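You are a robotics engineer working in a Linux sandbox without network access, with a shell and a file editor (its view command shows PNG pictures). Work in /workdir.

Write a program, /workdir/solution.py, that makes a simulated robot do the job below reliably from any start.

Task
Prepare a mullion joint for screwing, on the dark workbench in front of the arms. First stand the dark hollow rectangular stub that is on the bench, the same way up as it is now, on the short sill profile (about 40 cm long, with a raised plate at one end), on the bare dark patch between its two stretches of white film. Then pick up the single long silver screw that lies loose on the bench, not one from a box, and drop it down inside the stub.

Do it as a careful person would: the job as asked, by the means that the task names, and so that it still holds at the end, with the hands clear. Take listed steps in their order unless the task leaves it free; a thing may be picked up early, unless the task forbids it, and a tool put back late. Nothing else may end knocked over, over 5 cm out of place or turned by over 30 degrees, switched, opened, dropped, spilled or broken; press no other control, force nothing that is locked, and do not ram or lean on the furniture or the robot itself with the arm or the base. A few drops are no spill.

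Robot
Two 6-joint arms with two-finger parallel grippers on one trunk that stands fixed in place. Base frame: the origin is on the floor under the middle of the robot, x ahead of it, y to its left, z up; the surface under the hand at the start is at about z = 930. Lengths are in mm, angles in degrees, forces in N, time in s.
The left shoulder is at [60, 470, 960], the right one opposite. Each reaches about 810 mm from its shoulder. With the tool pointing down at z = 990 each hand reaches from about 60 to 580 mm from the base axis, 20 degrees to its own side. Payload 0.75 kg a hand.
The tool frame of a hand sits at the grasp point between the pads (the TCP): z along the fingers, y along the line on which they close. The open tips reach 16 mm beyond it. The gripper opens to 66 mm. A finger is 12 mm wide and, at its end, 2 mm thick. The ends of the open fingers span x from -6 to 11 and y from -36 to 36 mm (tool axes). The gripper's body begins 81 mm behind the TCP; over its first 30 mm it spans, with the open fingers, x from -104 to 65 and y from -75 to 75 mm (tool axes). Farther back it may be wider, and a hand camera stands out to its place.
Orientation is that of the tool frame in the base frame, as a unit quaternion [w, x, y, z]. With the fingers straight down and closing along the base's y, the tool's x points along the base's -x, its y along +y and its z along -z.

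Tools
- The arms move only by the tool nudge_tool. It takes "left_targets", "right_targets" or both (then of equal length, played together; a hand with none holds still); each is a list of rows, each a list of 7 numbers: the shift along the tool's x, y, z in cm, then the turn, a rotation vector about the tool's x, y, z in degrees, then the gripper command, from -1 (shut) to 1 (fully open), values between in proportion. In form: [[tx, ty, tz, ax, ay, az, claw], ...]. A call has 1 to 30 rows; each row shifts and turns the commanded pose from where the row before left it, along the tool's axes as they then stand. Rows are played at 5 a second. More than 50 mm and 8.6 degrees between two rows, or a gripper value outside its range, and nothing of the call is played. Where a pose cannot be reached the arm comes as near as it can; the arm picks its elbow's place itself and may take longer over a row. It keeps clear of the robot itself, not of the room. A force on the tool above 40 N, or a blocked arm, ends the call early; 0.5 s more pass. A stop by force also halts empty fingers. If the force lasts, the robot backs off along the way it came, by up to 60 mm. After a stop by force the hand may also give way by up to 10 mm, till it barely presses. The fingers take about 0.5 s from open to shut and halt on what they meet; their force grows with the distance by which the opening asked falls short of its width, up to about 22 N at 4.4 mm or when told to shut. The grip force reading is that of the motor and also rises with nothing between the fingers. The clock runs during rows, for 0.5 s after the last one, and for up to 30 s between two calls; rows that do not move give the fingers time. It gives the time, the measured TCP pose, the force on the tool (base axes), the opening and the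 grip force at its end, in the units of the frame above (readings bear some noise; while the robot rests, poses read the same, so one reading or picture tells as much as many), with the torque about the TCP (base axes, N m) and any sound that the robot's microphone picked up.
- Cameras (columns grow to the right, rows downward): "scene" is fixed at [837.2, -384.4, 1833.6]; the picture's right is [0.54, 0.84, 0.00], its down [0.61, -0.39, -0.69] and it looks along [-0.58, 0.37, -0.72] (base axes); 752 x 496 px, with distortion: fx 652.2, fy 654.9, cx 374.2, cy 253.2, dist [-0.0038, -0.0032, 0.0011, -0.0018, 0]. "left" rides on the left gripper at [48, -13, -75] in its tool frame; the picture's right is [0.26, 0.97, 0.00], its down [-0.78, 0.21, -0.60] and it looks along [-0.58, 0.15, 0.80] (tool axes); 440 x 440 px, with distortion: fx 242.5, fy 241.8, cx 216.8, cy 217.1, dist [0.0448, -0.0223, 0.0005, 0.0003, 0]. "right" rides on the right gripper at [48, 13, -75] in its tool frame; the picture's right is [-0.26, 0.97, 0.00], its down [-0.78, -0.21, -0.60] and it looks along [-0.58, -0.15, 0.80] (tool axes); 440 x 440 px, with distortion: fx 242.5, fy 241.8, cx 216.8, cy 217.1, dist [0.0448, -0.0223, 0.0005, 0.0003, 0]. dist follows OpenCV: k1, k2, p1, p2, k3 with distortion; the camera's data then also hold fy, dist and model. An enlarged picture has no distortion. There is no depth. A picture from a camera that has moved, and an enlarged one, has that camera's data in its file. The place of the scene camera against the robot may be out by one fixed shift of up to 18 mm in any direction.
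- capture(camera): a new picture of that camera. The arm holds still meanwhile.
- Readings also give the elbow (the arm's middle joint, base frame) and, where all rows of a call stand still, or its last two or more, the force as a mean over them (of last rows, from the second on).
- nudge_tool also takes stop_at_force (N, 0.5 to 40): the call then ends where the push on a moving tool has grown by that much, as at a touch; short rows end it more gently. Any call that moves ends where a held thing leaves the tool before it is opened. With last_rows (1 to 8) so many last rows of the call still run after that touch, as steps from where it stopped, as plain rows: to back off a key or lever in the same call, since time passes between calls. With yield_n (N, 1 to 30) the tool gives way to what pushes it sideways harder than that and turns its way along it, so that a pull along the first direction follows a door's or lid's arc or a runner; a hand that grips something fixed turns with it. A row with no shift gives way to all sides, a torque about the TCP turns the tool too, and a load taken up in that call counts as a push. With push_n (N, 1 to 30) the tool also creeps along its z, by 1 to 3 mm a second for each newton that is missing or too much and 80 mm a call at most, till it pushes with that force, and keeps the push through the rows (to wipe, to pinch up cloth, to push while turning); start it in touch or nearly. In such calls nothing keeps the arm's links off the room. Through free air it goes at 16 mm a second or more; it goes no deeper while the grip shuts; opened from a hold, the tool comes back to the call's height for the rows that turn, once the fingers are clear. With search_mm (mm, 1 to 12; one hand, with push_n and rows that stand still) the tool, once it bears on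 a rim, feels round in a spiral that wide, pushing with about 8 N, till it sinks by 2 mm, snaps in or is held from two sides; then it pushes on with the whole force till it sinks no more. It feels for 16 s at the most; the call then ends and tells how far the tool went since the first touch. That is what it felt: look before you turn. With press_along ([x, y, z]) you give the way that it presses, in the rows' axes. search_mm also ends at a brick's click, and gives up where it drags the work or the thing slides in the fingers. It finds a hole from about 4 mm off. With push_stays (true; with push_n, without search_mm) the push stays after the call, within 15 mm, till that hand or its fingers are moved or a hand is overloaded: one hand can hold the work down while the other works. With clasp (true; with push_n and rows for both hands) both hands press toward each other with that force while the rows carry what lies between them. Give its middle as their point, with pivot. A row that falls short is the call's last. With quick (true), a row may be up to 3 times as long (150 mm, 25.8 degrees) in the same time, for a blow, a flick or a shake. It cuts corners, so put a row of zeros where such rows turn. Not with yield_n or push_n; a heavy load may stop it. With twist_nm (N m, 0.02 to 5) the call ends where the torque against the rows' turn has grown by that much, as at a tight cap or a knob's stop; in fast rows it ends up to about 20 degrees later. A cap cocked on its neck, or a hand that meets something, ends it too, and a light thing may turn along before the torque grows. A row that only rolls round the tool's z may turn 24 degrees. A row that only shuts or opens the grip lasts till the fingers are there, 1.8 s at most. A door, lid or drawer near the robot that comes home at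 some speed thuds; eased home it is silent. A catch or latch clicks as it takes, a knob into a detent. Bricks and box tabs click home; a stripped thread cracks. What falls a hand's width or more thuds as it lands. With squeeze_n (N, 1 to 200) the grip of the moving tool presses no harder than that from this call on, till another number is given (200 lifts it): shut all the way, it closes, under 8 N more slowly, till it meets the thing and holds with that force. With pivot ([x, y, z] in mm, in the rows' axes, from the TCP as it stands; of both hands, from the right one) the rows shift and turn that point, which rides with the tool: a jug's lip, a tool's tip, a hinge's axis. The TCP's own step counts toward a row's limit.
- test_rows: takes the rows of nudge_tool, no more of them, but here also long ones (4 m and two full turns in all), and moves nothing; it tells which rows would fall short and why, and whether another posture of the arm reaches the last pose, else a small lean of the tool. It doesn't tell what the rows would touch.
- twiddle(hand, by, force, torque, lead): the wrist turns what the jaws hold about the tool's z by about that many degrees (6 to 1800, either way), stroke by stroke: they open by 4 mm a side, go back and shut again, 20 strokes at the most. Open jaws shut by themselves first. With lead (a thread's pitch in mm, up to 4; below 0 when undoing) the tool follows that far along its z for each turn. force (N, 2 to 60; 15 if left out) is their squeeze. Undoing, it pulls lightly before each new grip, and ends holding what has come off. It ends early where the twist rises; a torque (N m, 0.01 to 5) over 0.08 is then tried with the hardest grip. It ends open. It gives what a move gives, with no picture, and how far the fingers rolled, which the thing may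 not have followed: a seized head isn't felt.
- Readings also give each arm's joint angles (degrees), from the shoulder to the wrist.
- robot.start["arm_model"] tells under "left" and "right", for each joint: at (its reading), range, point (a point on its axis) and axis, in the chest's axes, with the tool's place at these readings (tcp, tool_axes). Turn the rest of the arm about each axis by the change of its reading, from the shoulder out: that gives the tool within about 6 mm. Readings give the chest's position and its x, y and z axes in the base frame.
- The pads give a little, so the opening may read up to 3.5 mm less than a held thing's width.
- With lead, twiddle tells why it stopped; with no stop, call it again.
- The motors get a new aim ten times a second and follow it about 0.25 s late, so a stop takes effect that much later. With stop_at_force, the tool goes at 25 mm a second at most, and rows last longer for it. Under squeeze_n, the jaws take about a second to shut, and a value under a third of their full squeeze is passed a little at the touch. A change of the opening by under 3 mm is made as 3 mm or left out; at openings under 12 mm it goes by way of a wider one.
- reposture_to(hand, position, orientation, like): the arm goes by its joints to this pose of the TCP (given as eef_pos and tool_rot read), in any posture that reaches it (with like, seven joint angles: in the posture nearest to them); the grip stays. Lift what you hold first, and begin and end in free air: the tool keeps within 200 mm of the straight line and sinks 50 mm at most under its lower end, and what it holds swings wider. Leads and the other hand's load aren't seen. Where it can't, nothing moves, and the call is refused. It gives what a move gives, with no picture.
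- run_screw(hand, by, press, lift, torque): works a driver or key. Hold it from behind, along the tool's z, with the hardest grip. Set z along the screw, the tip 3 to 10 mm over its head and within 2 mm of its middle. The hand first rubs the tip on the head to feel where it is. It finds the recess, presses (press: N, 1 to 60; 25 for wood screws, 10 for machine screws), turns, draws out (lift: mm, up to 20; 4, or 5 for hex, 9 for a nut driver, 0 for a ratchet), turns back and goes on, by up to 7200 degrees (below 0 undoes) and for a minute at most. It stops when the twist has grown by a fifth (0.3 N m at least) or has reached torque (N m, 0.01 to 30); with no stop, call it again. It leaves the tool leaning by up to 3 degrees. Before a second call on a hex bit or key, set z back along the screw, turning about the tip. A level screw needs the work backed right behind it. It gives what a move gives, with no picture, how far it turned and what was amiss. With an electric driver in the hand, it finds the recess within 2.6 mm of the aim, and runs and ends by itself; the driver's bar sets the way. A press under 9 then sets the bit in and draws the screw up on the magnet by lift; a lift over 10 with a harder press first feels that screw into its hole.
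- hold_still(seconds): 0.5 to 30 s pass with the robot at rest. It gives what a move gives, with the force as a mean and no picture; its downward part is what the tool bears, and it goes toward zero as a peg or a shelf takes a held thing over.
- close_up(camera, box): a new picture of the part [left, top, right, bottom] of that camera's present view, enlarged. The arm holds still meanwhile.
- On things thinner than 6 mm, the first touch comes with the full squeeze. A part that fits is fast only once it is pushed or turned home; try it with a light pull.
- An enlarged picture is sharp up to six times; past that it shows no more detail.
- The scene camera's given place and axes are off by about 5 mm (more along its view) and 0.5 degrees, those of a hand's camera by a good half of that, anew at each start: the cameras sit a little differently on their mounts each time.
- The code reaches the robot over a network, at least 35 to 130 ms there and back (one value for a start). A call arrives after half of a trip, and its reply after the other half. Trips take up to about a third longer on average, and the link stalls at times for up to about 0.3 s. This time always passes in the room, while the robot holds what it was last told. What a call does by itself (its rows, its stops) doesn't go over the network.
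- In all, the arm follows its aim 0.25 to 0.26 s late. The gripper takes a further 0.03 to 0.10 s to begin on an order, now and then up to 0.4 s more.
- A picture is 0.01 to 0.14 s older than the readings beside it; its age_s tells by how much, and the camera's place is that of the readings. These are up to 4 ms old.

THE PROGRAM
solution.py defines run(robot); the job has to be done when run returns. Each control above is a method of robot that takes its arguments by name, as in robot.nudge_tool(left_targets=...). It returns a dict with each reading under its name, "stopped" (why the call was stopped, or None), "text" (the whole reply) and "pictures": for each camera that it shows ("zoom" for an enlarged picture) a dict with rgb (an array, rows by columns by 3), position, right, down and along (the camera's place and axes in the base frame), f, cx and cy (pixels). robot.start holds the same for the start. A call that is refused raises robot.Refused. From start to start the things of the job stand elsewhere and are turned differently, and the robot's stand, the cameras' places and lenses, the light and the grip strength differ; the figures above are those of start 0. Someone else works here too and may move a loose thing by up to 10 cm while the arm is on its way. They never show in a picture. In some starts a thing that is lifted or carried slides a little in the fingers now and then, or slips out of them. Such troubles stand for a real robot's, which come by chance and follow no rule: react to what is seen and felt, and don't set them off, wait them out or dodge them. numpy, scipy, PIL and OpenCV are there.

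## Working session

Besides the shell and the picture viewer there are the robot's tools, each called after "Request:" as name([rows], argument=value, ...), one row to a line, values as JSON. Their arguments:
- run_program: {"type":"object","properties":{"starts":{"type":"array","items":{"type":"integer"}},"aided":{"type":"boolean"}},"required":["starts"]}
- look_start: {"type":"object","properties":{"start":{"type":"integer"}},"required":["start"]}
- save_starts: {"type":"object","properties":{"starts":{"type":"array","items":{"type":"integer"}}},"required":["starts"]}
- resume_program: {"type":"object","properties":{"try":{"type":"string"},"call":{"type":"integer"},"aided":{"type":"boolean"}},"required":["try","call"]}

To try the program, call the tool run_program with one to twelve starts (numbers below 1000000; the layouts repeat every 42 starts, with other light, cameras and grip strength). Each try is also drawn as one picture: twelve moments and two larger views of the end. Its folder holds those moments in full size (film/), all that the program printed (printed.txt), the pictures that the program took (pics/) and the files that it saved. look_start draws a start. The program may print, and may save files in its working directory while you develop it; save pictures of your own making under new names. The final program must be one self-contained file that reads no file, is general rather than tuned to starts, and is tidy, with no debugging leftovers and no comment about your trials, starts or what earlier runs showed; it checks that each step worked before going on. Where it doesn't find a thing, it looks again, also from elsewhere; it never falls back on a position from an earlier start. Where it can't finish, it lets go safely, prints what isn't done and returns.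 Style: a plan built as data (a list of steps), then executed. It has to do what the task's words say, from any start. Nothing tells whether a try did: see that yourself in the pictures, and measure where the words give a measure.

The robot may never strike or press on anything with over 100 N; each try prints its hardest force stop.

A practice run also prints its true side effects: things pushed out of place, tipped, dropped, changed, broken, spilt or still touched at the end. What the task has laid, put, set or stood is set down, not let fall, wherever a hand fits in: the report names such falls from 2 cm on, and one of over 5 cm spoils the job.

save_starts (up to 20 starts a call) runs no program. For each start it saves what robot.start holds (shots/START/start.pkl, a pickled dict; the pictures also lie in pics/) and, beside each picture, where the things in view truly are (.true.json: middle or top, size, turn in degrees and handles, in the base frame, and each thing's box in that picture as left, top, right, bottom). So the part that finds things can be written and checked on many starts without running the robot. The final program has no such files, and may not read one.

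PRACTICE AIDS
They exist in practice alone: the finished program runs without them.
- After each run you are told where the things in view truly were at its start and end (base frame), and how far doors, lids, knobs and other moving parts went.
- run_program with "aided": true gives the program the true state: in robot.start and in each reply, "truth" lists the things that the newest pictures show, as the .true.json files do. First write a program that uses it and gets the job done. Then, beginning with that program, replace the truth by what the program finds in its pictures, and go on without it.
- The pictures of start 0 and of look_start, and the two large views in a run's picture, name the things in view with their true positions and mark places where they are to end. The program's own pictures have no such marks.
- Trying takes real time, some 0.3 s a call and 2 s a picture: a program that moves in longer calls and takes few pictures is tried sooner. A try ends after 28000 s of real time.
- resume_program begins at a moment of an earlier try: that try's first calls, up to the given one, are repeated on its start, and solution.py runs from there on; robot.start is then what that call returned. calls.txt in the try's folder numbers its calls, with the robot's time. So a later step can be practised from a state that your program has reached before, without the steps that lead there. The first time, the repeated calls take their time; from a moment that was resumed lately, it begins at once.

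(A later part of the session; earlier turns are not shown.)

```bash
cd /workdir && cat src/d_kin.py src/e_arm.py src/f_world.py; sed -n 150,260p runs/015_start30/trace.txt
```

```text
# ---------------------------------------------------------------- the hand and its reach

DOWN = np.diag([-1.0, 1.0, -1.0])
WIDE_OPEN = 66.0

# A finger's cuts from its tip to its slide: z, least x, most x, thickness.
FINGER = np.array([(16.5, -3, 7, 2.5), (6, -6, 11, 5), (-10, -13, 16, 11), (-30, -21, 24, 17),
                   (-50, -27, 31, 24), (-75, -25, 25, 24)], float)
HAND_BODY = np.vstack([box_points((-32, -76, -105), (32, 76, -75), 26),
                       box_points((35, -30, -105), (66, 30, -68), 20),
                       box_points((-104, -24, -135), (-50, 24, -95), 30)])

# The dark outline of the open fingers, as a hand's camera sees it.
FINGER_EDGES = Outline([line for s in (1, -1) for line in (
    ((5.5, 33.8 * s, 16.5), (-2.0, 33.8 * s, 16.5), (0, -s, 1), 0),
    ((-3.0, 33.8 * s, 16.5), (-16.3, 37.4 * s, -21.4), (-1, -0.5 * s, 0), 0),
    ((7.0, 35.7 * s, 16.5), (12.5, 48.4 * s, -11.4), (1, 0, 0.3), 0))], 1.5)


def facing(yaw, lean=0.0, roll=0.0):
    """Tool axes: fingers down, then rolled sideways and leant toward the heading `yaw`."""
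    return turn((0, 0, yaw)) @ turn((0, -lean, 0)) @ turn((roll, 0, 0)) @ DOWN


def angles_of(tool):
    return Rotation.from_matrix(tool[:3, :3] @ DOWN).as_euler("ZYX", degrees=True) * (1, -1, 1)


def finger_points(opening, side, margin=0):
    """Points on one finger in the tool frame."""
    depths = np.r_[FINGER[0, 0] + margin, np.arange(10, -76, -8.5)]
    low, high, thick = (np.interp(-depths, -FINGER[:, 0], FINGER[:, k]) for k in (1, 2, 3))
    return np.array([(x, side * (opening / 2 + y), z) for z, x0, x1, y1 in zip(depths, low, high, thick)
                     for x in (x0 - margin, (x0 + x1) / 2, x1 + margin) for y in (-margin, y1 + margin)])


def hand_points(opening):
    return np.vstack([finger_points(opening, 1), finger_points(opening, -1), HAND_BODY])


class Linkage:
    """The arm's six joints: base, shoulder, elbow, forearm roll, wrist bend and wrist roll."""

    def __init__(self, model, chest):
        points = np.array(model["point"], float)
        self.shoulder = points[1] + chest
        self.upper, self.fore = length(points[3] - points[1]), length(points[5] - points[3])
        self.hand = length(np.array(model["tcp"]) - points[5])

    def heading(self, point):
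        return np.degrees(np.arctan2(point[1] - self.shoulder[1], point[0] - self.shoulder[0]))

    def wrist(self, tool):
        """The wrist's place, from the shoulder."""
        return tool[..., :3, 3] - self.hand * tool[..., :3, 2] - self.shoulder

    def spare(self, tool):
        """How much farther the wrist could still go out."""
        return self.upper + self.fore - length(self.wrist(tool), axis=-1)

    def stretched(self, tool):
        """Whether the upper arm points nearly at the hand."""
        x, y, z = np.moveaxis(tool[..., :3, 3] - self.shoulder, -1, 0)
        return np.degrees(np.arctan2(np.hypot(x, y), z)) - self.joints(tool)[..., 1] < 39

    def never_sinking(self, tools):
        """Joint angles along the poses, raised so that shoulder and elbow only ever turn upward."""
        joints, tools = self.joints(tools), tools.copy()
        joints[:, 1:3] = np.minimum.accumulate(joints[:, 1:3])
        tools[:, :3, 3] += [self.wrist(self.tool(angles)) for angles in joints] - self.wrist(tools)
        return self.joints(tools)

    def tool(self, joints):
        base, shoulder, elbow, roll, bend, spin = joints
        return (pose(self.shoulder, turn((0, 0, base)) @ turn((0, shoulder, 0)))
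                @ pose((0, 0, self.upper), turn((0, elbow, 0)))
                @ pose((0, 0, self.fore), turn((0, 0, roll)) @ turn((0, bend, 0)) @ turn((0, 0, spin)))
                @ pose((0, 0, self.hand)))

    def joints(self, tool):
        """The joint angles for a tool pose, or for each of a stack of them."""
        x, y, z = np.moveaxis(self.wrist(tool), -1, 0)
        cosine = (x * x + y * y + z * z - self.upper ** 2 - self.fore ** 2) / (2 * self.upper * self.fore)
        base, elbow = np.arctan2(y, x), np.arccos(np.clip(cosine, -1, 1))
        shoulder = np.arctan2(np.hypot(x, y), z) - np.arctan2(self.fore * np.sin(elbow),
                                                              self.upper + self.fore * np.cos(elbow))
        side = np.stack([-np.sin(base), np.cos(base), 0 * base], axis=-1)
        out, up = np.sin(shoulder + elbow), np.cos(shoulder + elbow)
        forearm = np.stack([out * np.cos(base), out * np.sin(base), up], axis=-1)
        rest = np.stack([np.cross(side, forearm), side, forearm], axis=-2) @ tool[..., :3, :3]
        return np.degrees(np.stack([base, shoulder, elbow, np.arctan2(rest[..., 1, 2], rest[..., 0, 2]),
                                    np.arccos(np.clip(rest[..., 2, 2], -1, 1)),
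                                    np.arctan2(rest[..., 2, 1], -rest[..., 2, 0])], axis=-1))


# ---------------------------------------------------------------- what is known, and how surely


class Belief:
    """A Kalman filter over all that the pictures measure.

    An arm has the errors of its six joint readings and the shift of its camera; the scene
    camera has the error of its pose; the sill and the stub have x, y and yaw.
    """

    ARM = (1.2, 0.7, 0.8, 3.0, 2.0, 2.5, 3.0, 3.0, 3.5)
    THING = (100.0, 100.0, 30.0)
    SPREADS = {"left": ARM, "right": ARM, "scene": (10, 10, 10, 0.5, 0.5, 0.5), "sill": THING, "stub": THING}
    MOST_SURPRISE = 30

    def __init__(self):
        sizes = [len(spread) for spread in self.SPREADS.values()]
        self.slots = {name: slice(end - size, end) for name, size, end in zip(self.SPREADS, sizes, np.cumsum(sizes))}
        self.mean = np.zeros(sum(sizes))
        self.covariance = np.diag(np.concatenate(list(self.SPREADS.values())) ** 2)

    def parts(self, numbers=None):
        return {name: (self.mean if numbers is None else numbers)[slot] for name, slot in self.slots.items()}

    def forget(self, name, rough_value):
        slot = self.slots[name]
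        self.mean[slot] = rough_value
        self.covariance[slot, :] = self.covariance[:, slot] = 0
        self.covariance[slot, slot] = np.diag(self.SPREADS[name]) ** 2

    def doubt(self, function):
        """The covariance of function(parts)."""
        slope = slope_of(lambda numbers: function(self.parts(numbers)), self.mean)
        return slope @ self.covariance @ slope.T

    def learn(self, misfit, noise):
        """Takes in that misfit(parts) is zero but for noise, unless that is too unlikely."""
        mean = self.mean
        for _ in range(2):
            slope = slope_of(lambda numbers: misfit(self.parts(numbers)), mean)
            surprise = misfit(self.parts(mean)) + slope @ (self.mean - mean)
            trust = inverse(slope @ self.covariance @ slope.T + noise)
            gain = self.covariance @ slope.T @ trust
            mean = self.mean - gain @ surprise
        if surprise @ trust @ surprise > self.MOST_SURPRISE:
            return False
        keep = np.eye(len(mean)) - gain @ slope
        self.mean, self.covariance = mean, keep @ self.covariance @ keep.T + gain @ noise @ gain.T
        return True


# ---------------------------------------------------------------- moving an arm


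class Setback(Exception):
    """Something did not go as it should; the step is begun again with a fresh look."""


def backed_off(tool, share=1.0):
    """The pose from which the hand comes in to a tool pose, or a share of the way to it."""
    return raised(tool, 45 * share) @ pose((0, 0, -35 * share))


class Arm:
    """Moves the hand to true poses, allowing for its readings' errors and its joints' friction."""

    LONGEST_ROW = (45.0, 8.0)
    LIMITS = ((-165, -80, 8, -170, 8, -170), (165, 77, 160, 170, 121, 170))
    NO_LOAD = np.empty((0, 3))

    def __init__(self, robot, side, belief):
        self.robot, self.side, self.belief = robot, side, belief
        self.linkage = Linkage(robot.start["arm_model"][side], robot.start["chest position"])
        self.read(robot.start)
        self.mount = inverse(self.reading) @ camera_pose(robot.start["pictures"][side])
        self.aim, self.grip, self.load = self.reading, WIDE_OPEN, self.NO_LOAD
        self.target = self.linkage.joints(self.reading)
        self.way = np.ones(6, int)
        self.learnt_lag = np.zeros((3, 6))

    def read(self, reply):
        w, x, y, z = reply[f"{self.side}_tool_rot"]
        self.reading = pose(reply[f"{self.side}_eef_pos"], Rotation.from_quat([x, y, z, w]).as_matrix())
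        self.opening = reply[f"{self.side}_opening"]

    def tool(self, reading=None, parts=None):
        """Where the hand truly is at a reading."""
        joints = self.linkage.joints(self.reading if reading is None else reading)
        return self.linkage.tool(joints + (parts or self.belief.parts())[self.side][:6])

    def points(self):
        return np.vstack([hand_points(max(self.opening, self.grip)), self.load])

    def strain(self, tools):
        """How awkward each pose is for the joints; infinite where they should not go."""
        spare = self.linkage.spare(tools)
        roll, bend, spin = np.moveaxis(np.abs(self.linkage.joints(tools))[..., 3:], -1, 0)
        tight = 22 / np.maximum(spare, 1)
        cost = 2 * tight + tight ** 2 + (roll / 80) ** 2 + (spin / 100) ** 2 + np.maximum(40 - bend, 0) / 8
        possible = (spare > 7) & (bend > 20) & (bend < 120) & (roll < 150) & (spin < 160)
        return np.where(possible, cost, np.inf)

    def path(self, start, goal, pace):
        """Poses about `pace` apart; the wrist keeps within reach and never rolls past its ends."""
        def numbers(tool):
            wrist = self.linkage.wrist(tool)
            yaw, lean, roll = angles_of(tool)
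            heading = np.degrees(np.arctan2(wrist[1], wrist[0]))
            return np.array([*wrist[:2], tool[2, 3], heading + wrap(yaw - heading), lean, roll])

        first, last = numbers(start), numbers(goal)
        count = max(length(goal[:3, 3] - start[:3, 3]), 5 * length((last - first)[3:])) / pace
        poses, reach = [], self.linkage.upper + self.linkage.fore - 4
        for x, y, z, *angles in np.linspace(first, last, int(count) + 2)[1:]:
            tool = pose((0, 0, z), facing(*angles))
            height = self.linkage.wrist(tool)[2]
            within = min(1, np.sqrt(max(reach ** 2 - height ** 2, 0)) / np.hypot(x, y))
            tool[:2, 3] = self.linkage.shoulder[:2] + within * np.array([x, y]) + self.linkage.hand * tool[:2, 2]
            poses.append(tool)
        return poses

    def over_the_top(self, poses):
        """The path with its far part reshaped: shoulder and elbow turn up together, then down together.

        Where they turn against each other in a stretched arm, their friction reads as a blow.
        """
        poses = np.array([self.tool(), *poses])
        far = np.flatnonzero(self.linkage.stretched(poses))
        if not len(far):
            return poses[1:]
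        first, last = max(far[0] - 1, 0), min(far[-1] + 1, len(poses) - 1)
        top = first + np.argmin(self.linkage.joints(poses[first:last + 1])[:, 2])
        keys = [*self.linkage.never_sinking(poses[[*range(first, top), top, top]]),
                *self.linkage.never_sinking(poses[[*range(last, top, -1), top, top]])[::-1]]
        arc = [self.linkage.tool(joints) for a, b in zip(keys, keys[1:])
               for joints in np.linspace(a, b, 2 + int(np.abs((b - a)[1:3] / (1.2, 2.4)).max()))[1:]]
        return [*poses[1:first + 1], *arc, *poses[last + 1:]]

    def above(self, tool, height):
        """The pose that far over another; for a stretched arm, on the swing of its shoulder."""
        wrist = self.linkage.wrist(tool)
        slant = -0.8 * self.linkage.stretched(tool) * wrist[2] * wrist[:2] / length(wrist[:2]) ** 2
        return pose(height * np.r_[slant, 1]) @ tool

    def lag(self):
        """How far each joint comes to rest from its aim, moving the way it now does."""
        reach = length(self.linkage.wrist(self.linkage.tool(self.target))[:2])
        sag = np.array([0, 0.0012 * reach, 0.25, 0, 0, 0])
        friction = np.array([0.12, 0.0025 * reach, 0.45, 0.2, 0.2, 0.25])
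        return sag - self.way * friction + self.learnt_lag[self.way, range(6)]

    def rows_to(self, aim):
        whole = gap(self.aim, aim)
        count = int(max(length(whole[:3]) / self.LONGEST_ROW[0], length(whole[3:]) / self.LONGEST_ROW[1])) + 1
        stations = [self.aim @ motion(whole * k / count) for k in range(count + 1)]
        self.aim = aim
        return [[*map(float, gap(a, b) / (10, 10, 10, 1, 1, 1)), 2 * self.grip / WIDE_OPEN - 1]
                for a, b in zip(stations, stations[1:])]

    def play(self, rows):
        for first in range(0, len(rows), 30):
            reply = self.robot.nudge_tool(**{f"{self.side}_targets": rows[first:first + 30]})
            self.read(reply)
            if reply["stopped"] or "out of reach" in reply["text"]:
                self.aim, self.target = self.reading, self.linkage.joints(self.reading)
                raise Setback(reply["stopped"] or f"the {self.side} hand could not reach a pose")
        if length(gap(self.aim, self.reading)[:3]) > 70:
            self.aim, self.target = self.reading, self.linkage.joints(self.reading)
            raise Setback(f"the {self.side} hand did not follow")

    def follow(self, poses, turn_back=True):
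        """Plays poses with each joint's aim led ahead by its lag."""
        rows, settled = [], self.target
        for tool in poses:
            self.target = np.clip(self.linkage.joints(tool) - self.belief.parts()[self.side][:6], *self.LIMITS)
            step = self.target - settled
            if self.linkage.stretched(tool):
                step[1:3] = step[1] + step[2] / 2
            moves = turn_back & (np.abs(step) > 0.1)
            self.way = np.where(moves, np.sign(step), self.way).astype(int)
            settled = np.where(moves, self.target, settled)
            rows += self.rows_to(self.linkage.tool(self.target - self.lag()))
        self.play(rows)

    def move(self, poses, within=np.inf):
        """Follows poses through free air, then corrects till the last is met that closely."""
        for _ in range(5):
            self.target = self.linkage.joints(self.reading)
            self.follow(self.over_the_top(poses))
            error = np.clip(self.linkage.joints(self.reading) - self.target, -1.5, 1.5)
            self.learnt_lag += 0.3 * error
            self.learnt_lag[self.way, range(6)] += 0.3 * error
            poses = poses[-1:]
            if length((self.tool()[:3, 3] - poses[0][:3, 3]) * (1, 1, 0.4)) < within:
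                return

    def move_to(self, goal, pace, within=np.inf):
        self.move(self.path(self.tool(), goal, pace), within)

    def touch_down(self, goal):
        """Sinks by small steps till the hand stays behind; tells how far above `goal` that was."""
        height = self.tool()[2, 3] - goal[2, 3]
        for wanted in np.arange(height - 4, -32, -4):
< truncated lines 301-370 >
...ts=None):
        """Where a view was truly taken from."""
        parts = parts or self.belief.parts()
        if view.camera == "scene":
            return view.told @ motion(parts["scene"])
        arm = self.arms[view.camera]
        return arm.tool(view.told @ inverse(arm.mount), parts) @ pose(parts[arm.side][6:]) @ arm.mount

    def unhidden(self, view, *things):
        """The view from its best known pose, without the hands and the named things."""
        view.pose = self.camera(view)
        shapes = []
        for arm in self.arms.values():
            if view.camera == arm.side:
                shapes += [apply(arm.tool(), finger_points(arm.opening, side, 1)) for side in (1, -1)]
            else:
                shapes.append(apply(arm.tool(), np.vstack([arm.points(), (0, 0, -230)])))
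        for thing, frame, box in (("sill", "sill", SILL_BOX), ("plate", "sill", PLATE_BOX), ("stub", "stub", STUB_BOX)):
            if thing in things and frame in self.known:
                shapes.append(apply(self.where(frame), box_points(*box)))
        return view.without(shapes)

    def calibrate_mount(self, view):
        """Finds a hand camera's shift from the open fingers in the mean of its pictures."""
        arm, pictures = self.arms[view.camera], self.finger_pictures[view.camera]
        if arm.opening < WIDE_OPEN - 1:
            return
        pictures.append(40 * np.log(np.maximum(view.gray, 0) + 10))
        view = copy(view)
        view.pose, view.gray = arm.mount, np.mean(pictures, axis=0)
        shift = 4 * FINGER_EDGES.fit(view, lambda numbers: pose(-4 * numbers), np.zeros(3), 24)
        if agreement(FINGER_EDGES.sighting(view, pose(-shift), 6)) > 0.85:
            self.belief.learn(lambda parts: parts[arm.side][6:] - shift - (0, 0, 1.1), 0.5 ** 2 * np.eye(3))

    def best_sighting(self, view, outline, guesses, convinces):
        """The best convincing sighting near any of the guesses that are in view, or None."""
        sightings = []
        for guess in guesses:
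            if view.sees(apply(guess, outline.points)).mean() > 0.15:
                doubt = self.belief.doubt(
                    lambda parts: gap(guess, view.pose @ inverse(self.camera(view, parts)) @ guess))
                sightings.append(outline.sight(view, guess, doubt + np.diag([10, 10, 1.5, 0.5, 0.5, 4]) ** 2))
        return max(filter(convinces, sightings), key=support, default=None)

    def record(self, view, name, sighting, may_have_moved):
        def misfit(parts):
            return gap(sighting.relative, inverse(self.camera(view, parts)) @ self.where(name, parts))

        if name in self.known and self.belief.learn(misfit, sighting.noise):
            return True
        if not may_have_moved:
            return False
        seen = view.pose @ sighting.relative
        self.known.discard(name)
        self.belief.forget(name, (*seen[:2, 3], yaw_of(seen)))
        if self.belief.learn(misfit, sighting.noise):
            self.known.add(name)
        return name in self.known

    def spot_sill(self, view, area=None):
        """Looks for the sill where it is expected, or in an area; tells whether it was seen."""
        view = self.unhidden(view, "plate", "stub")
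        guesses = sill_guesses(view, area, SILL_TOP) if area else [self.where("sill")]
        sighting = self.best_sighting(view, FILM, guesses, shows_patch if area else shows_film)
        return bool(sighting and self.record(view, "sill", sighting, shows_patch(sighting)))

    def spot_stub(self, view, area=None):
        """Looks for the stub where it is expected, or in an area; tells whether it was seen."""
        view = self.unhidden(view)
        guesses = [guess for floor in (BENCH, SILL_TOP) for guess in stub_guesses(view, area, floor + STUB_HEIGHT)
                   if self.floor_at(guess[:2, 3]) == floor] if area else [self.where("stub")]
        guesses += [guess @ flat_pose(0, 0, 0, 180) for guess in guesses]
        sighting = self.best_sighting(view, RIM, guesses, shows_rim)
        return bool(sighting and self.record(view, "stub", sighting, True))

    def study(self, view):
        """Learns from a whole picture; returns the things that it shows where they were expected."""
        if view.camera in self.arms:
            self.calibrate_mount(view)
        return {name for name, spot in (("stub", self.spot_stub), ("sill", self.spot_sill))
                if name in self.known and spot(view)}

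    def capture(self, camera):
        return View(camera, self.robot.capture(camera=camera)["pictures"][camera])

    def close_up(self, view, point, radius):
        """An enlarged picture of what lies round a point in that view, or None if it is not in it."""
        view.pose = self.camera(view)
        pixels = view.project(box_points(point - (radius, radius, 0), point + (radius, radius, 1)))
        size = view.gray.shape[::-1]
        low, high = np.clip(pixels.min(axis=0), 0, size), np.clip(pixels.max(axis=0), 0, size)
        if min(high - low) < 30:
            return None
        reply = self.robot.close_up(camera=view.camera, box=[int(edge) for edge in (*low, *high)])
        return View(view.camera, reply["pictures"]["zoom"])

    def screws_near(self, view, point, radius):
        """(score, pose) of what looks like the screw on the bench in a close-up round a point."""
        view = self.close_up(view, np.array([point[0], point[1], BENCH]), radius)
        if view is None:
            return []
        view = self.unhidden(view, "sill", "plate", "stub")
        found = screws_in(view, area_round(point, radius + 40), BENCH + SCREW_LEVEL)
        return [(score, where) for score, where in found
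                if score > 0.5 and (inverse(self.near_side()) @ where)[1, 3] > SILL_BOX[1][1] - 8]
 77 141.7       truth  stub [554.0, 54.0, 1000.0] -6.0 tilt 0
 77 141.7       truth screw [461.0, -128.0, 934.0] -89.0 tilt 0
 77 141.7     sight left film seen 0.48 agr 0.96 n 98
 77 141.7     record sill True pre [-1.9  0.4  0.2 -0.1 -0.   0.3] post [-1.9  0.4  0.2 -0.1 -0.   0.3] [541.7 59.5 975.0 y89.9] [ 0.1  0.  -0.1 -0.6  2.3  1.6 -2.1 -0.2  3.7]
 78 141.7     screws left [('0.93', '[451.9 -129.9 933.5 y91.4]'), ('0.92', '[451.9 -129.7 933.5 y91.4]')]
 78 141.7   leg screw left cost 29.0 [8.4 6.8 13.6 | -156.0 40.0 0.0] 18 None
 79 143.6     grip 18 -> 18.2 [435.6 -99.9 1029.7 | -65.7 41.2 0.7]
 80 145.6     moved l 7 [437.4 -107.5 1003.4 | -64.9 40.3 0.3] err [-0.2 -1.1  2.4] op 18.2 F [-17.  26.  -7.]
 81 149.0     moved l 14 [443.3 -120.3 966.5 | -64.4 40.6 0.2] err [-0.1 -0.9  5.4] op 18.2 F [-2.  3.  4.]
 82 150.4     moved l 4 [439.6 -120.8 960.1 | -65.0 39.5 -0.0] err [-3.8 -1.4 -1. ] op 18.2 F [ 4. -6.  5.]
 83 151.7     moved l 4 [439.7 -123.4 963.5 | -65.3 40.2 0.4] err [-3.7 -4.   2.3] op 18.2 F [ 4. -7.  7.]
 84 153.1     moved l 4 [440.9 -120.8 952.9 | -64.8 39.5 0.0] err [-2.5 -1.4 -8.2] op 18.2 F [ 13. -20.   7.]
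 85 154.5     moved l 4 [443.1 -120.5 962.5 | -64.9 40.2 0.1] err [-0.3 -1.1  1.3] op 18.2 F [-4.  5. -8.]
 86 155.2     moved l 1 [443.4 -119.6 955.5 | -64.5 39.8 -0.1] err [-0.3  0.2 -3. ] op 18.2 F [  9. -14.   6.]
 87 156.0     moved l 1 [443.8 -120.0 952.9 | -64.3 39.8 -0.1] err [-0.3  0.4 -1.6] op 18.2 F [ 4. -5.  4.]
 88 156.8     moved l 1 [444.0 -120.3 953.1 | -64.3 40.0 -0.1] err [-0.5  0.8  2.6] op 18.2 F [-10.  14.   1.]
 89 157.6     moved l 1 [445.7 -120.9 952.8 | -64.3 40.2 0.0] err [0.7 0.9 6.3] op 18.2 F [-9. 14.  2.]
 90 158.3     moved l 1 [447.0 -122.2 952.1 | -64.3 40.9 0.2] err [1.5 0.2 9.6] op 18.2 F [ 4. -7.  9.]
 91 159.1     moved l 1 [446.7 -121.0 951.1 | -64.2 40.5 0.0] err [2.1 0.2 1. ] op 18.2 F [-3.  4.  1.]
 91 159.1   touched at 5.0
 92 160.1     grip 0 -> 0.0 [447.6 -120.8 954.3 | -64.2 40.8 0.1]
 92 160.1 RECOVER
 92 160.1 LET_GO
 93 161.0     grip 12.0 -> 11.9 [446.9 -120.5 953.7 | -64.2 40.6 0.1]
 94 164.4     moved l 14 [437.6 -100.6 1026.0 | -63.8 40.8 -0.1] err [ 0.6 -0.6  0.7] op 11.9 F [ 20. -30.   7.]
 95 165.4     grip 66.0 -> 66.1 [437.0 -99.6 1029.5 | -64.0 40.8 -0.1]
 98 181.4     moved l 71 [299.3 473.8 1164.0 | 0.0 -1.0 -1.6] err [-0.7  3.8 -5.8] op 66.1 F [12. -1.  8.]
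 99 181.4       truth  stub [554.0, 54.0, 1000.0] -6.0 tilt 0
 99 181.4       truth screw [460.0, -128.0, 934.0] -86.0 tilt 0
100 181.4     screws scene [('0.79', '[451.0 -128.8 933.5 y93.9]')]
101 181.4     screws scene []
102 181.4     screws scene []
102 181.4 PICK_UP screw
102 181.4   leg screw left cost 25.9 [11.1 7.9 12.5 | -156.0 50.0 0.0] 18 None
102 181.4 SURVEY
105 197.6     moved l 67 [429.1 -94.6 1026.0 | -61.8 51.1 0.1] err [-0.7  0.  12.5] op 66.1 F [ 4. -3.  7.]
105 197.6 CONFIRM screw
106 197.6       truth  stub [554.0, 54.0, 1000.0] -6.0 tilt 0
106 197.6       truth screw [460.0, -128.0, 934.0] -86.0 tilt 0
106 197.6     sight left film seen 0.52 agr 0.94 n 104
106 197.6     record sill True pre [-1.1  0.   0.2 -0.1  0.1  0.2] post [-1.2  0.   0.2 -0.   0.1  0.2] [541.8 59.5 975.0 y89.9] [ 0.1 -0.  -0.1 -0.6  2.3  1.6 -2.1 -0.2  3.7]
107 197.6     screws left [('0.80', '[450.0 -131.1 933.5 y95.2]'), ('0.77', '[449.9 -130.2 933.5 y95.3]')]
107 197.6   leg screw left cost 24.8 [11.1 7.9 12.5 | -156.0 50.0 0.0] 18 None
108 199.5     grip 18 -> 17.8 [429.9 -94.3 1023.6 | -62.1 50.9 0.6]
109 201.5     moved l 7 [431.2 -102.4 999.5 | -61.1 50.1 0.3] err [-0.1  0.8  2.9] op 17.8 F [-3.  6.  3.]
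110 205.1     moved l 15 [440.3 -118.1 956.2 | -60.3 49.8 -0.3] err [ 0.5  0.7 -3.8] op 17.8 F [-12.  17.  -0.]
111 206.5     moved l 4 [440.4 -119.9 962.3 | -60.9 50.2 0.1] err [ 0.6 -1.   2.4] op 17.8 F [-4.  5. -6.]
112 207.8     moved l 4 [440.7 -119.8 961.9 | -60.8 50.2 0.2] err [ 0.9 -1.   1.9] op 17.8 F [ 4. -6.  6.]
113 209.3     moved l 4 [439.0 -119.9 957.9 | -61.2 50.0 0.0] err [-0.8 -1.1 -2.1] op 17.8 F [ 4. -8.  6.]
114 210.7     moved l 4 [438.6 -119.8 960.0 | -60.9 49.8 -0.3] err [-1.2 -0.9  0. ] op 17.8 F [-2.  3. -7.]
115 211.7     moved l 1 [439.3 -119.6 955.9 | -61.2 50.3 0.2] err [-0.9 -0.2 -0.1] op 17.8 F [-1.  2.  3.]
116 212.4     moved l 1 [439.9 -119.4 952.9 | -61.5 49.9 0.5] err [-0.7  0.6  1. ] op 17.8 F [-8. 12.  2.]
117 213.2     moved l 1 [440.4 -119.8 951.9 | -61.5 50.1 0.7] err [-0.5  0.7  3.9] op 17.8 F [-10.  13.   3.]
118 214.0     moved l 1 [441.1 -121.0 951.9 | -61.4 50.5 0.5] err [-0.2  0.   7.9] op 17.8 F [-12.  19.   4.]
119 214.7     moved l 1 [442.6 -121.7 951.0 | -61.7 51.0 0.8] err [ 1.  -0.1 11. ] op 17.8 F [-5.  8.  6.]
120 215.5     moved l 1 [442.9 -121.2 950.7 | -61.7 50.8 0.9] err [ 2.1 -0.8  1.7] op 17.8 F [-7. 12.  0.]
120 215.5   touched at 5.0
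121 216.5     grip 0 -> 0.0 [441.4 -121.0 950.4 | -61.1 50.2 0.4]
121 216.5 RECOVER
121 216.5 LET_GO
122 217.4     grip 12.0 -> 11.9 [441.0 -121.4 950.2 | -60.9 50.2 0.2]
123 222.2     moved l 21 [422.4 -101.4 1013.3 | -61.5 49.6 0.3] err [-5.5 -3.5 -4.3] op 11.9 F [ 2. -3.  4.]
124 223.2     grip 66.0 -> 66.1 [422.3 -101.4 1013.2 | -61.5 49.6 0.3]
127 238.8     moved l 69 [299.6 472.9 1164.4 | 0.0 -0.1 -1.4] err [-0.4  2.9 -5.4] op 66.1 F [12. -1.  8.]
128 238.8       truth  stub [554.0, 54.0, 1000.0] -6.0 tilt 0
128 238.8       truth screw [463.0, -127.0, 934.0] -87.0 tilt 30
129 238.8     screws scene [('0.73', '[453.9 -128.0 933.5 y93.9]')]
130 238.8     screws scene []
131 238.8     screws scene []
131 238.8 PICK_UP screw
131 238.8   leg screw left cost 27.6 [8.4 6.8 13.6 | -156.0 40.0 0.0] 18 None
131 238.8 SURVEY
134 255.4     moved l 68 [435.2 -99.1 1024.3 | -61.4 40.3 0.5] err [-0.8  1.1  5.3] op 66.1 F [-14.  21.  -6.]
134 255.4 CONFIRM screw
135 255.4       truth  stub [554.0, 54.0, 1000.0] -6.0 tilt 0
135 255.4       truth screw [463.0, -127.0, 934.0] -87.0 tilt 30
135 255.4     sight left film seen 0.47 agr 0.96 n 97
135 255.4     record sill True pre [-1.3  1.2 -0.3  0.  -0.   0.3] post [-1.3  1.1 -0.2  0.  -0.   0.3] [541.8 59.4 975.0 y89.9] [ 0.1  0.  -0.1 -0.6  2.3  1.6 -2.1 -0.3  3.7]
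136 255.4     screws left [('0.92', '[453.1 -128.3 933.5 y94.3]')]
136 255.4   leg screw left cost 26.7 [11.1 7.9 12.5 | -156.0 50.0 0.0] 18 None
137 257.1     grip 18 -> 17.5 [435.2 -100.7 1024.4 | -61.8 40.5 0.6]
138 261.9     moved l 21 [424.1 -110.8 1003.5 | -63.6 50.3 0.6] err [-10.8 -10.7   6.9] op 17.5 F [ 5. -7.  6.]
139 263.3     moved l 4 [430.1 -105.0 992.2 | -61.8 50.0 -0.4] err [-4.8 -4.8 -4.4] op 17.5 F [  8. -12.   5.]
140 264.6     moved l 4 [433.0 -102.1 995.0 | -62.1 49.5 -0.2] err [-1.9 -1.9 -1.6] op 17.5 F [  9. -15.  -1.]
141 266.0     moved l 4 [435.0 -101.6 994.4 | -61.7 50.1 -0.2] err [ 0.1 -1.5 -2.2] op 17.5 F [ 5. -8.  3.]
142 267.4     moved l 4 [435.6 -101.1 996.3 | -61.6 50.1 -0.0] err [ 0.7 -0.9 -0.3] op 17.5 F [ 13. -19.  -1.]
143 270.6     moved l 13 [445.3 -112.4 965.2 | -61.3 50.2 -0.4] err [2.2 3.6 5.3] op 17.5 F [-13.  17.  -0.]
144 272.0     moved l 4 [446.4 -114.6 965.5 | -61.8 50.5 0.6] err [3.3 1.4 5.6] op 17.5 F [-4.  6.  3.]
145 273.3     moved l 4 [444.7 -115.6 963.0 | -61.5 50.5 0.3] err [1.6 0.3 3.1] op 17.5 F [-6. 10.  2.]
146 274.7     moved l 4 [442.7 -115.9 959.8 | -61.7 49.9 -0.1] err [-0.4  0.1 -0.1] op 17.5 F [-8. 12.  2.]
147 275.5     moved l 1 [442.5 -116.2 955.4 | -61.6 49.6 -0.2] err [-1.   0.3 -0.4] op 17.5 F [-10.  13.   2.]
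148 276.2     moved l 1 [443.6 -117.7 953.0 | -61.5 49.9 -0.3] err [-0.3 -0.6  1.2] op 17.5 F [-4.  6.  3.]
149 277.0     moved l 1 [444.3 -118.3 951.4 | -61.7 50.2 -0.1] err [ 0.1 -0.7  3.6] op 17.8 F [-9. 12.  2.]
150 277.8     moved l 1 [445.5 -118.8 947.3 | -61.6 50.3 -0.1] err [ 0.9 -0.7  3.5] op 17.5 F [ 0. -1.  6.]
151 278.6     moved l 1 [445.8 -119.6 947.4 | -61.7 50.7 -0.1] err [ 0.8 -0.9  7.6] op 17.5 F [ 2. -2.  8.]
152 279.3     moved l 1 [446.1 -120.1 947.2 | -61.7 51.0 -0.0] err [ 0.8 -0.9 11.4] op 17.5 F [-1.  2.  9.]
153 280.1     moved l 1 [446.0 -120.1 947.3 | -61.4 51.0 -0.4] err [ 1.5 -2.1  2. ] op 17.5 F [-4.  5.  1.]
153 280.1   touched at 1.3
154 281.1     grip 0 -> 2.8 [447.4 -119.6 947.6 | -61.6 51.0 0.2]
155 283.0     moved l 7 [444.7 -116.2 959.4 | -61.8 50.2 0.1] err [ -0.6   0.5 -10.2] op 2.8 F [-0.  1. -9.]
155 283.0 DROP_SCREW
157 295.1     moved l 54 [501.5 57.9 1104.4 | -4.1 50.3 -1.0] err [-3.5  1.4  3.9] op 2.8 F [-7. 10. -2.]
157 295.1 CONFIRM stub
158 295.1       truth  stub [554.0, 54.0, 1000.0] -6.0 tilt 0
158 295.1       truth screw [520.0, 59.0, 1090.0] -5.0 tilt 1
158 295.1     sight left rim seen 0.76 agr 1.00 n 131
158 295.1     record stub True pre [ 0.2 -0.6  1.1 -0.  -0.3 -0. ] post [-0.2 -0.3  0.9 -0.  -0.3 -0. ] [543.4 53.1 1025.0 y-5.6] [ 0.1  0.  -0.2 -0.6  2.3  1.5 -2.1 -0.2  3.7]
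158 295.1   seated True [-6.3 -1.4 50.0 y-95.5]
159 298.3     moved l 11 [513.0 57.3 1084.4 | -4.7 50.5 -0.7] err [0.4 1.3 4.2] op 2.8 F [ 2. -5.  8.]
160 299.7     moved l 4 [512.4 56.5 1078.6 | -5.6 49.8 0.2] err [-0.3  0.4 -1.6] op 2.8 F [-6.  7. -0.]
161 302.4     moved l 11 [531.1 52.4 1036.1 | -5.3 50.2 -0.4] err [-0.2 -1.9  3.1] op 2.8 F [ 2. -4.  7.]
```

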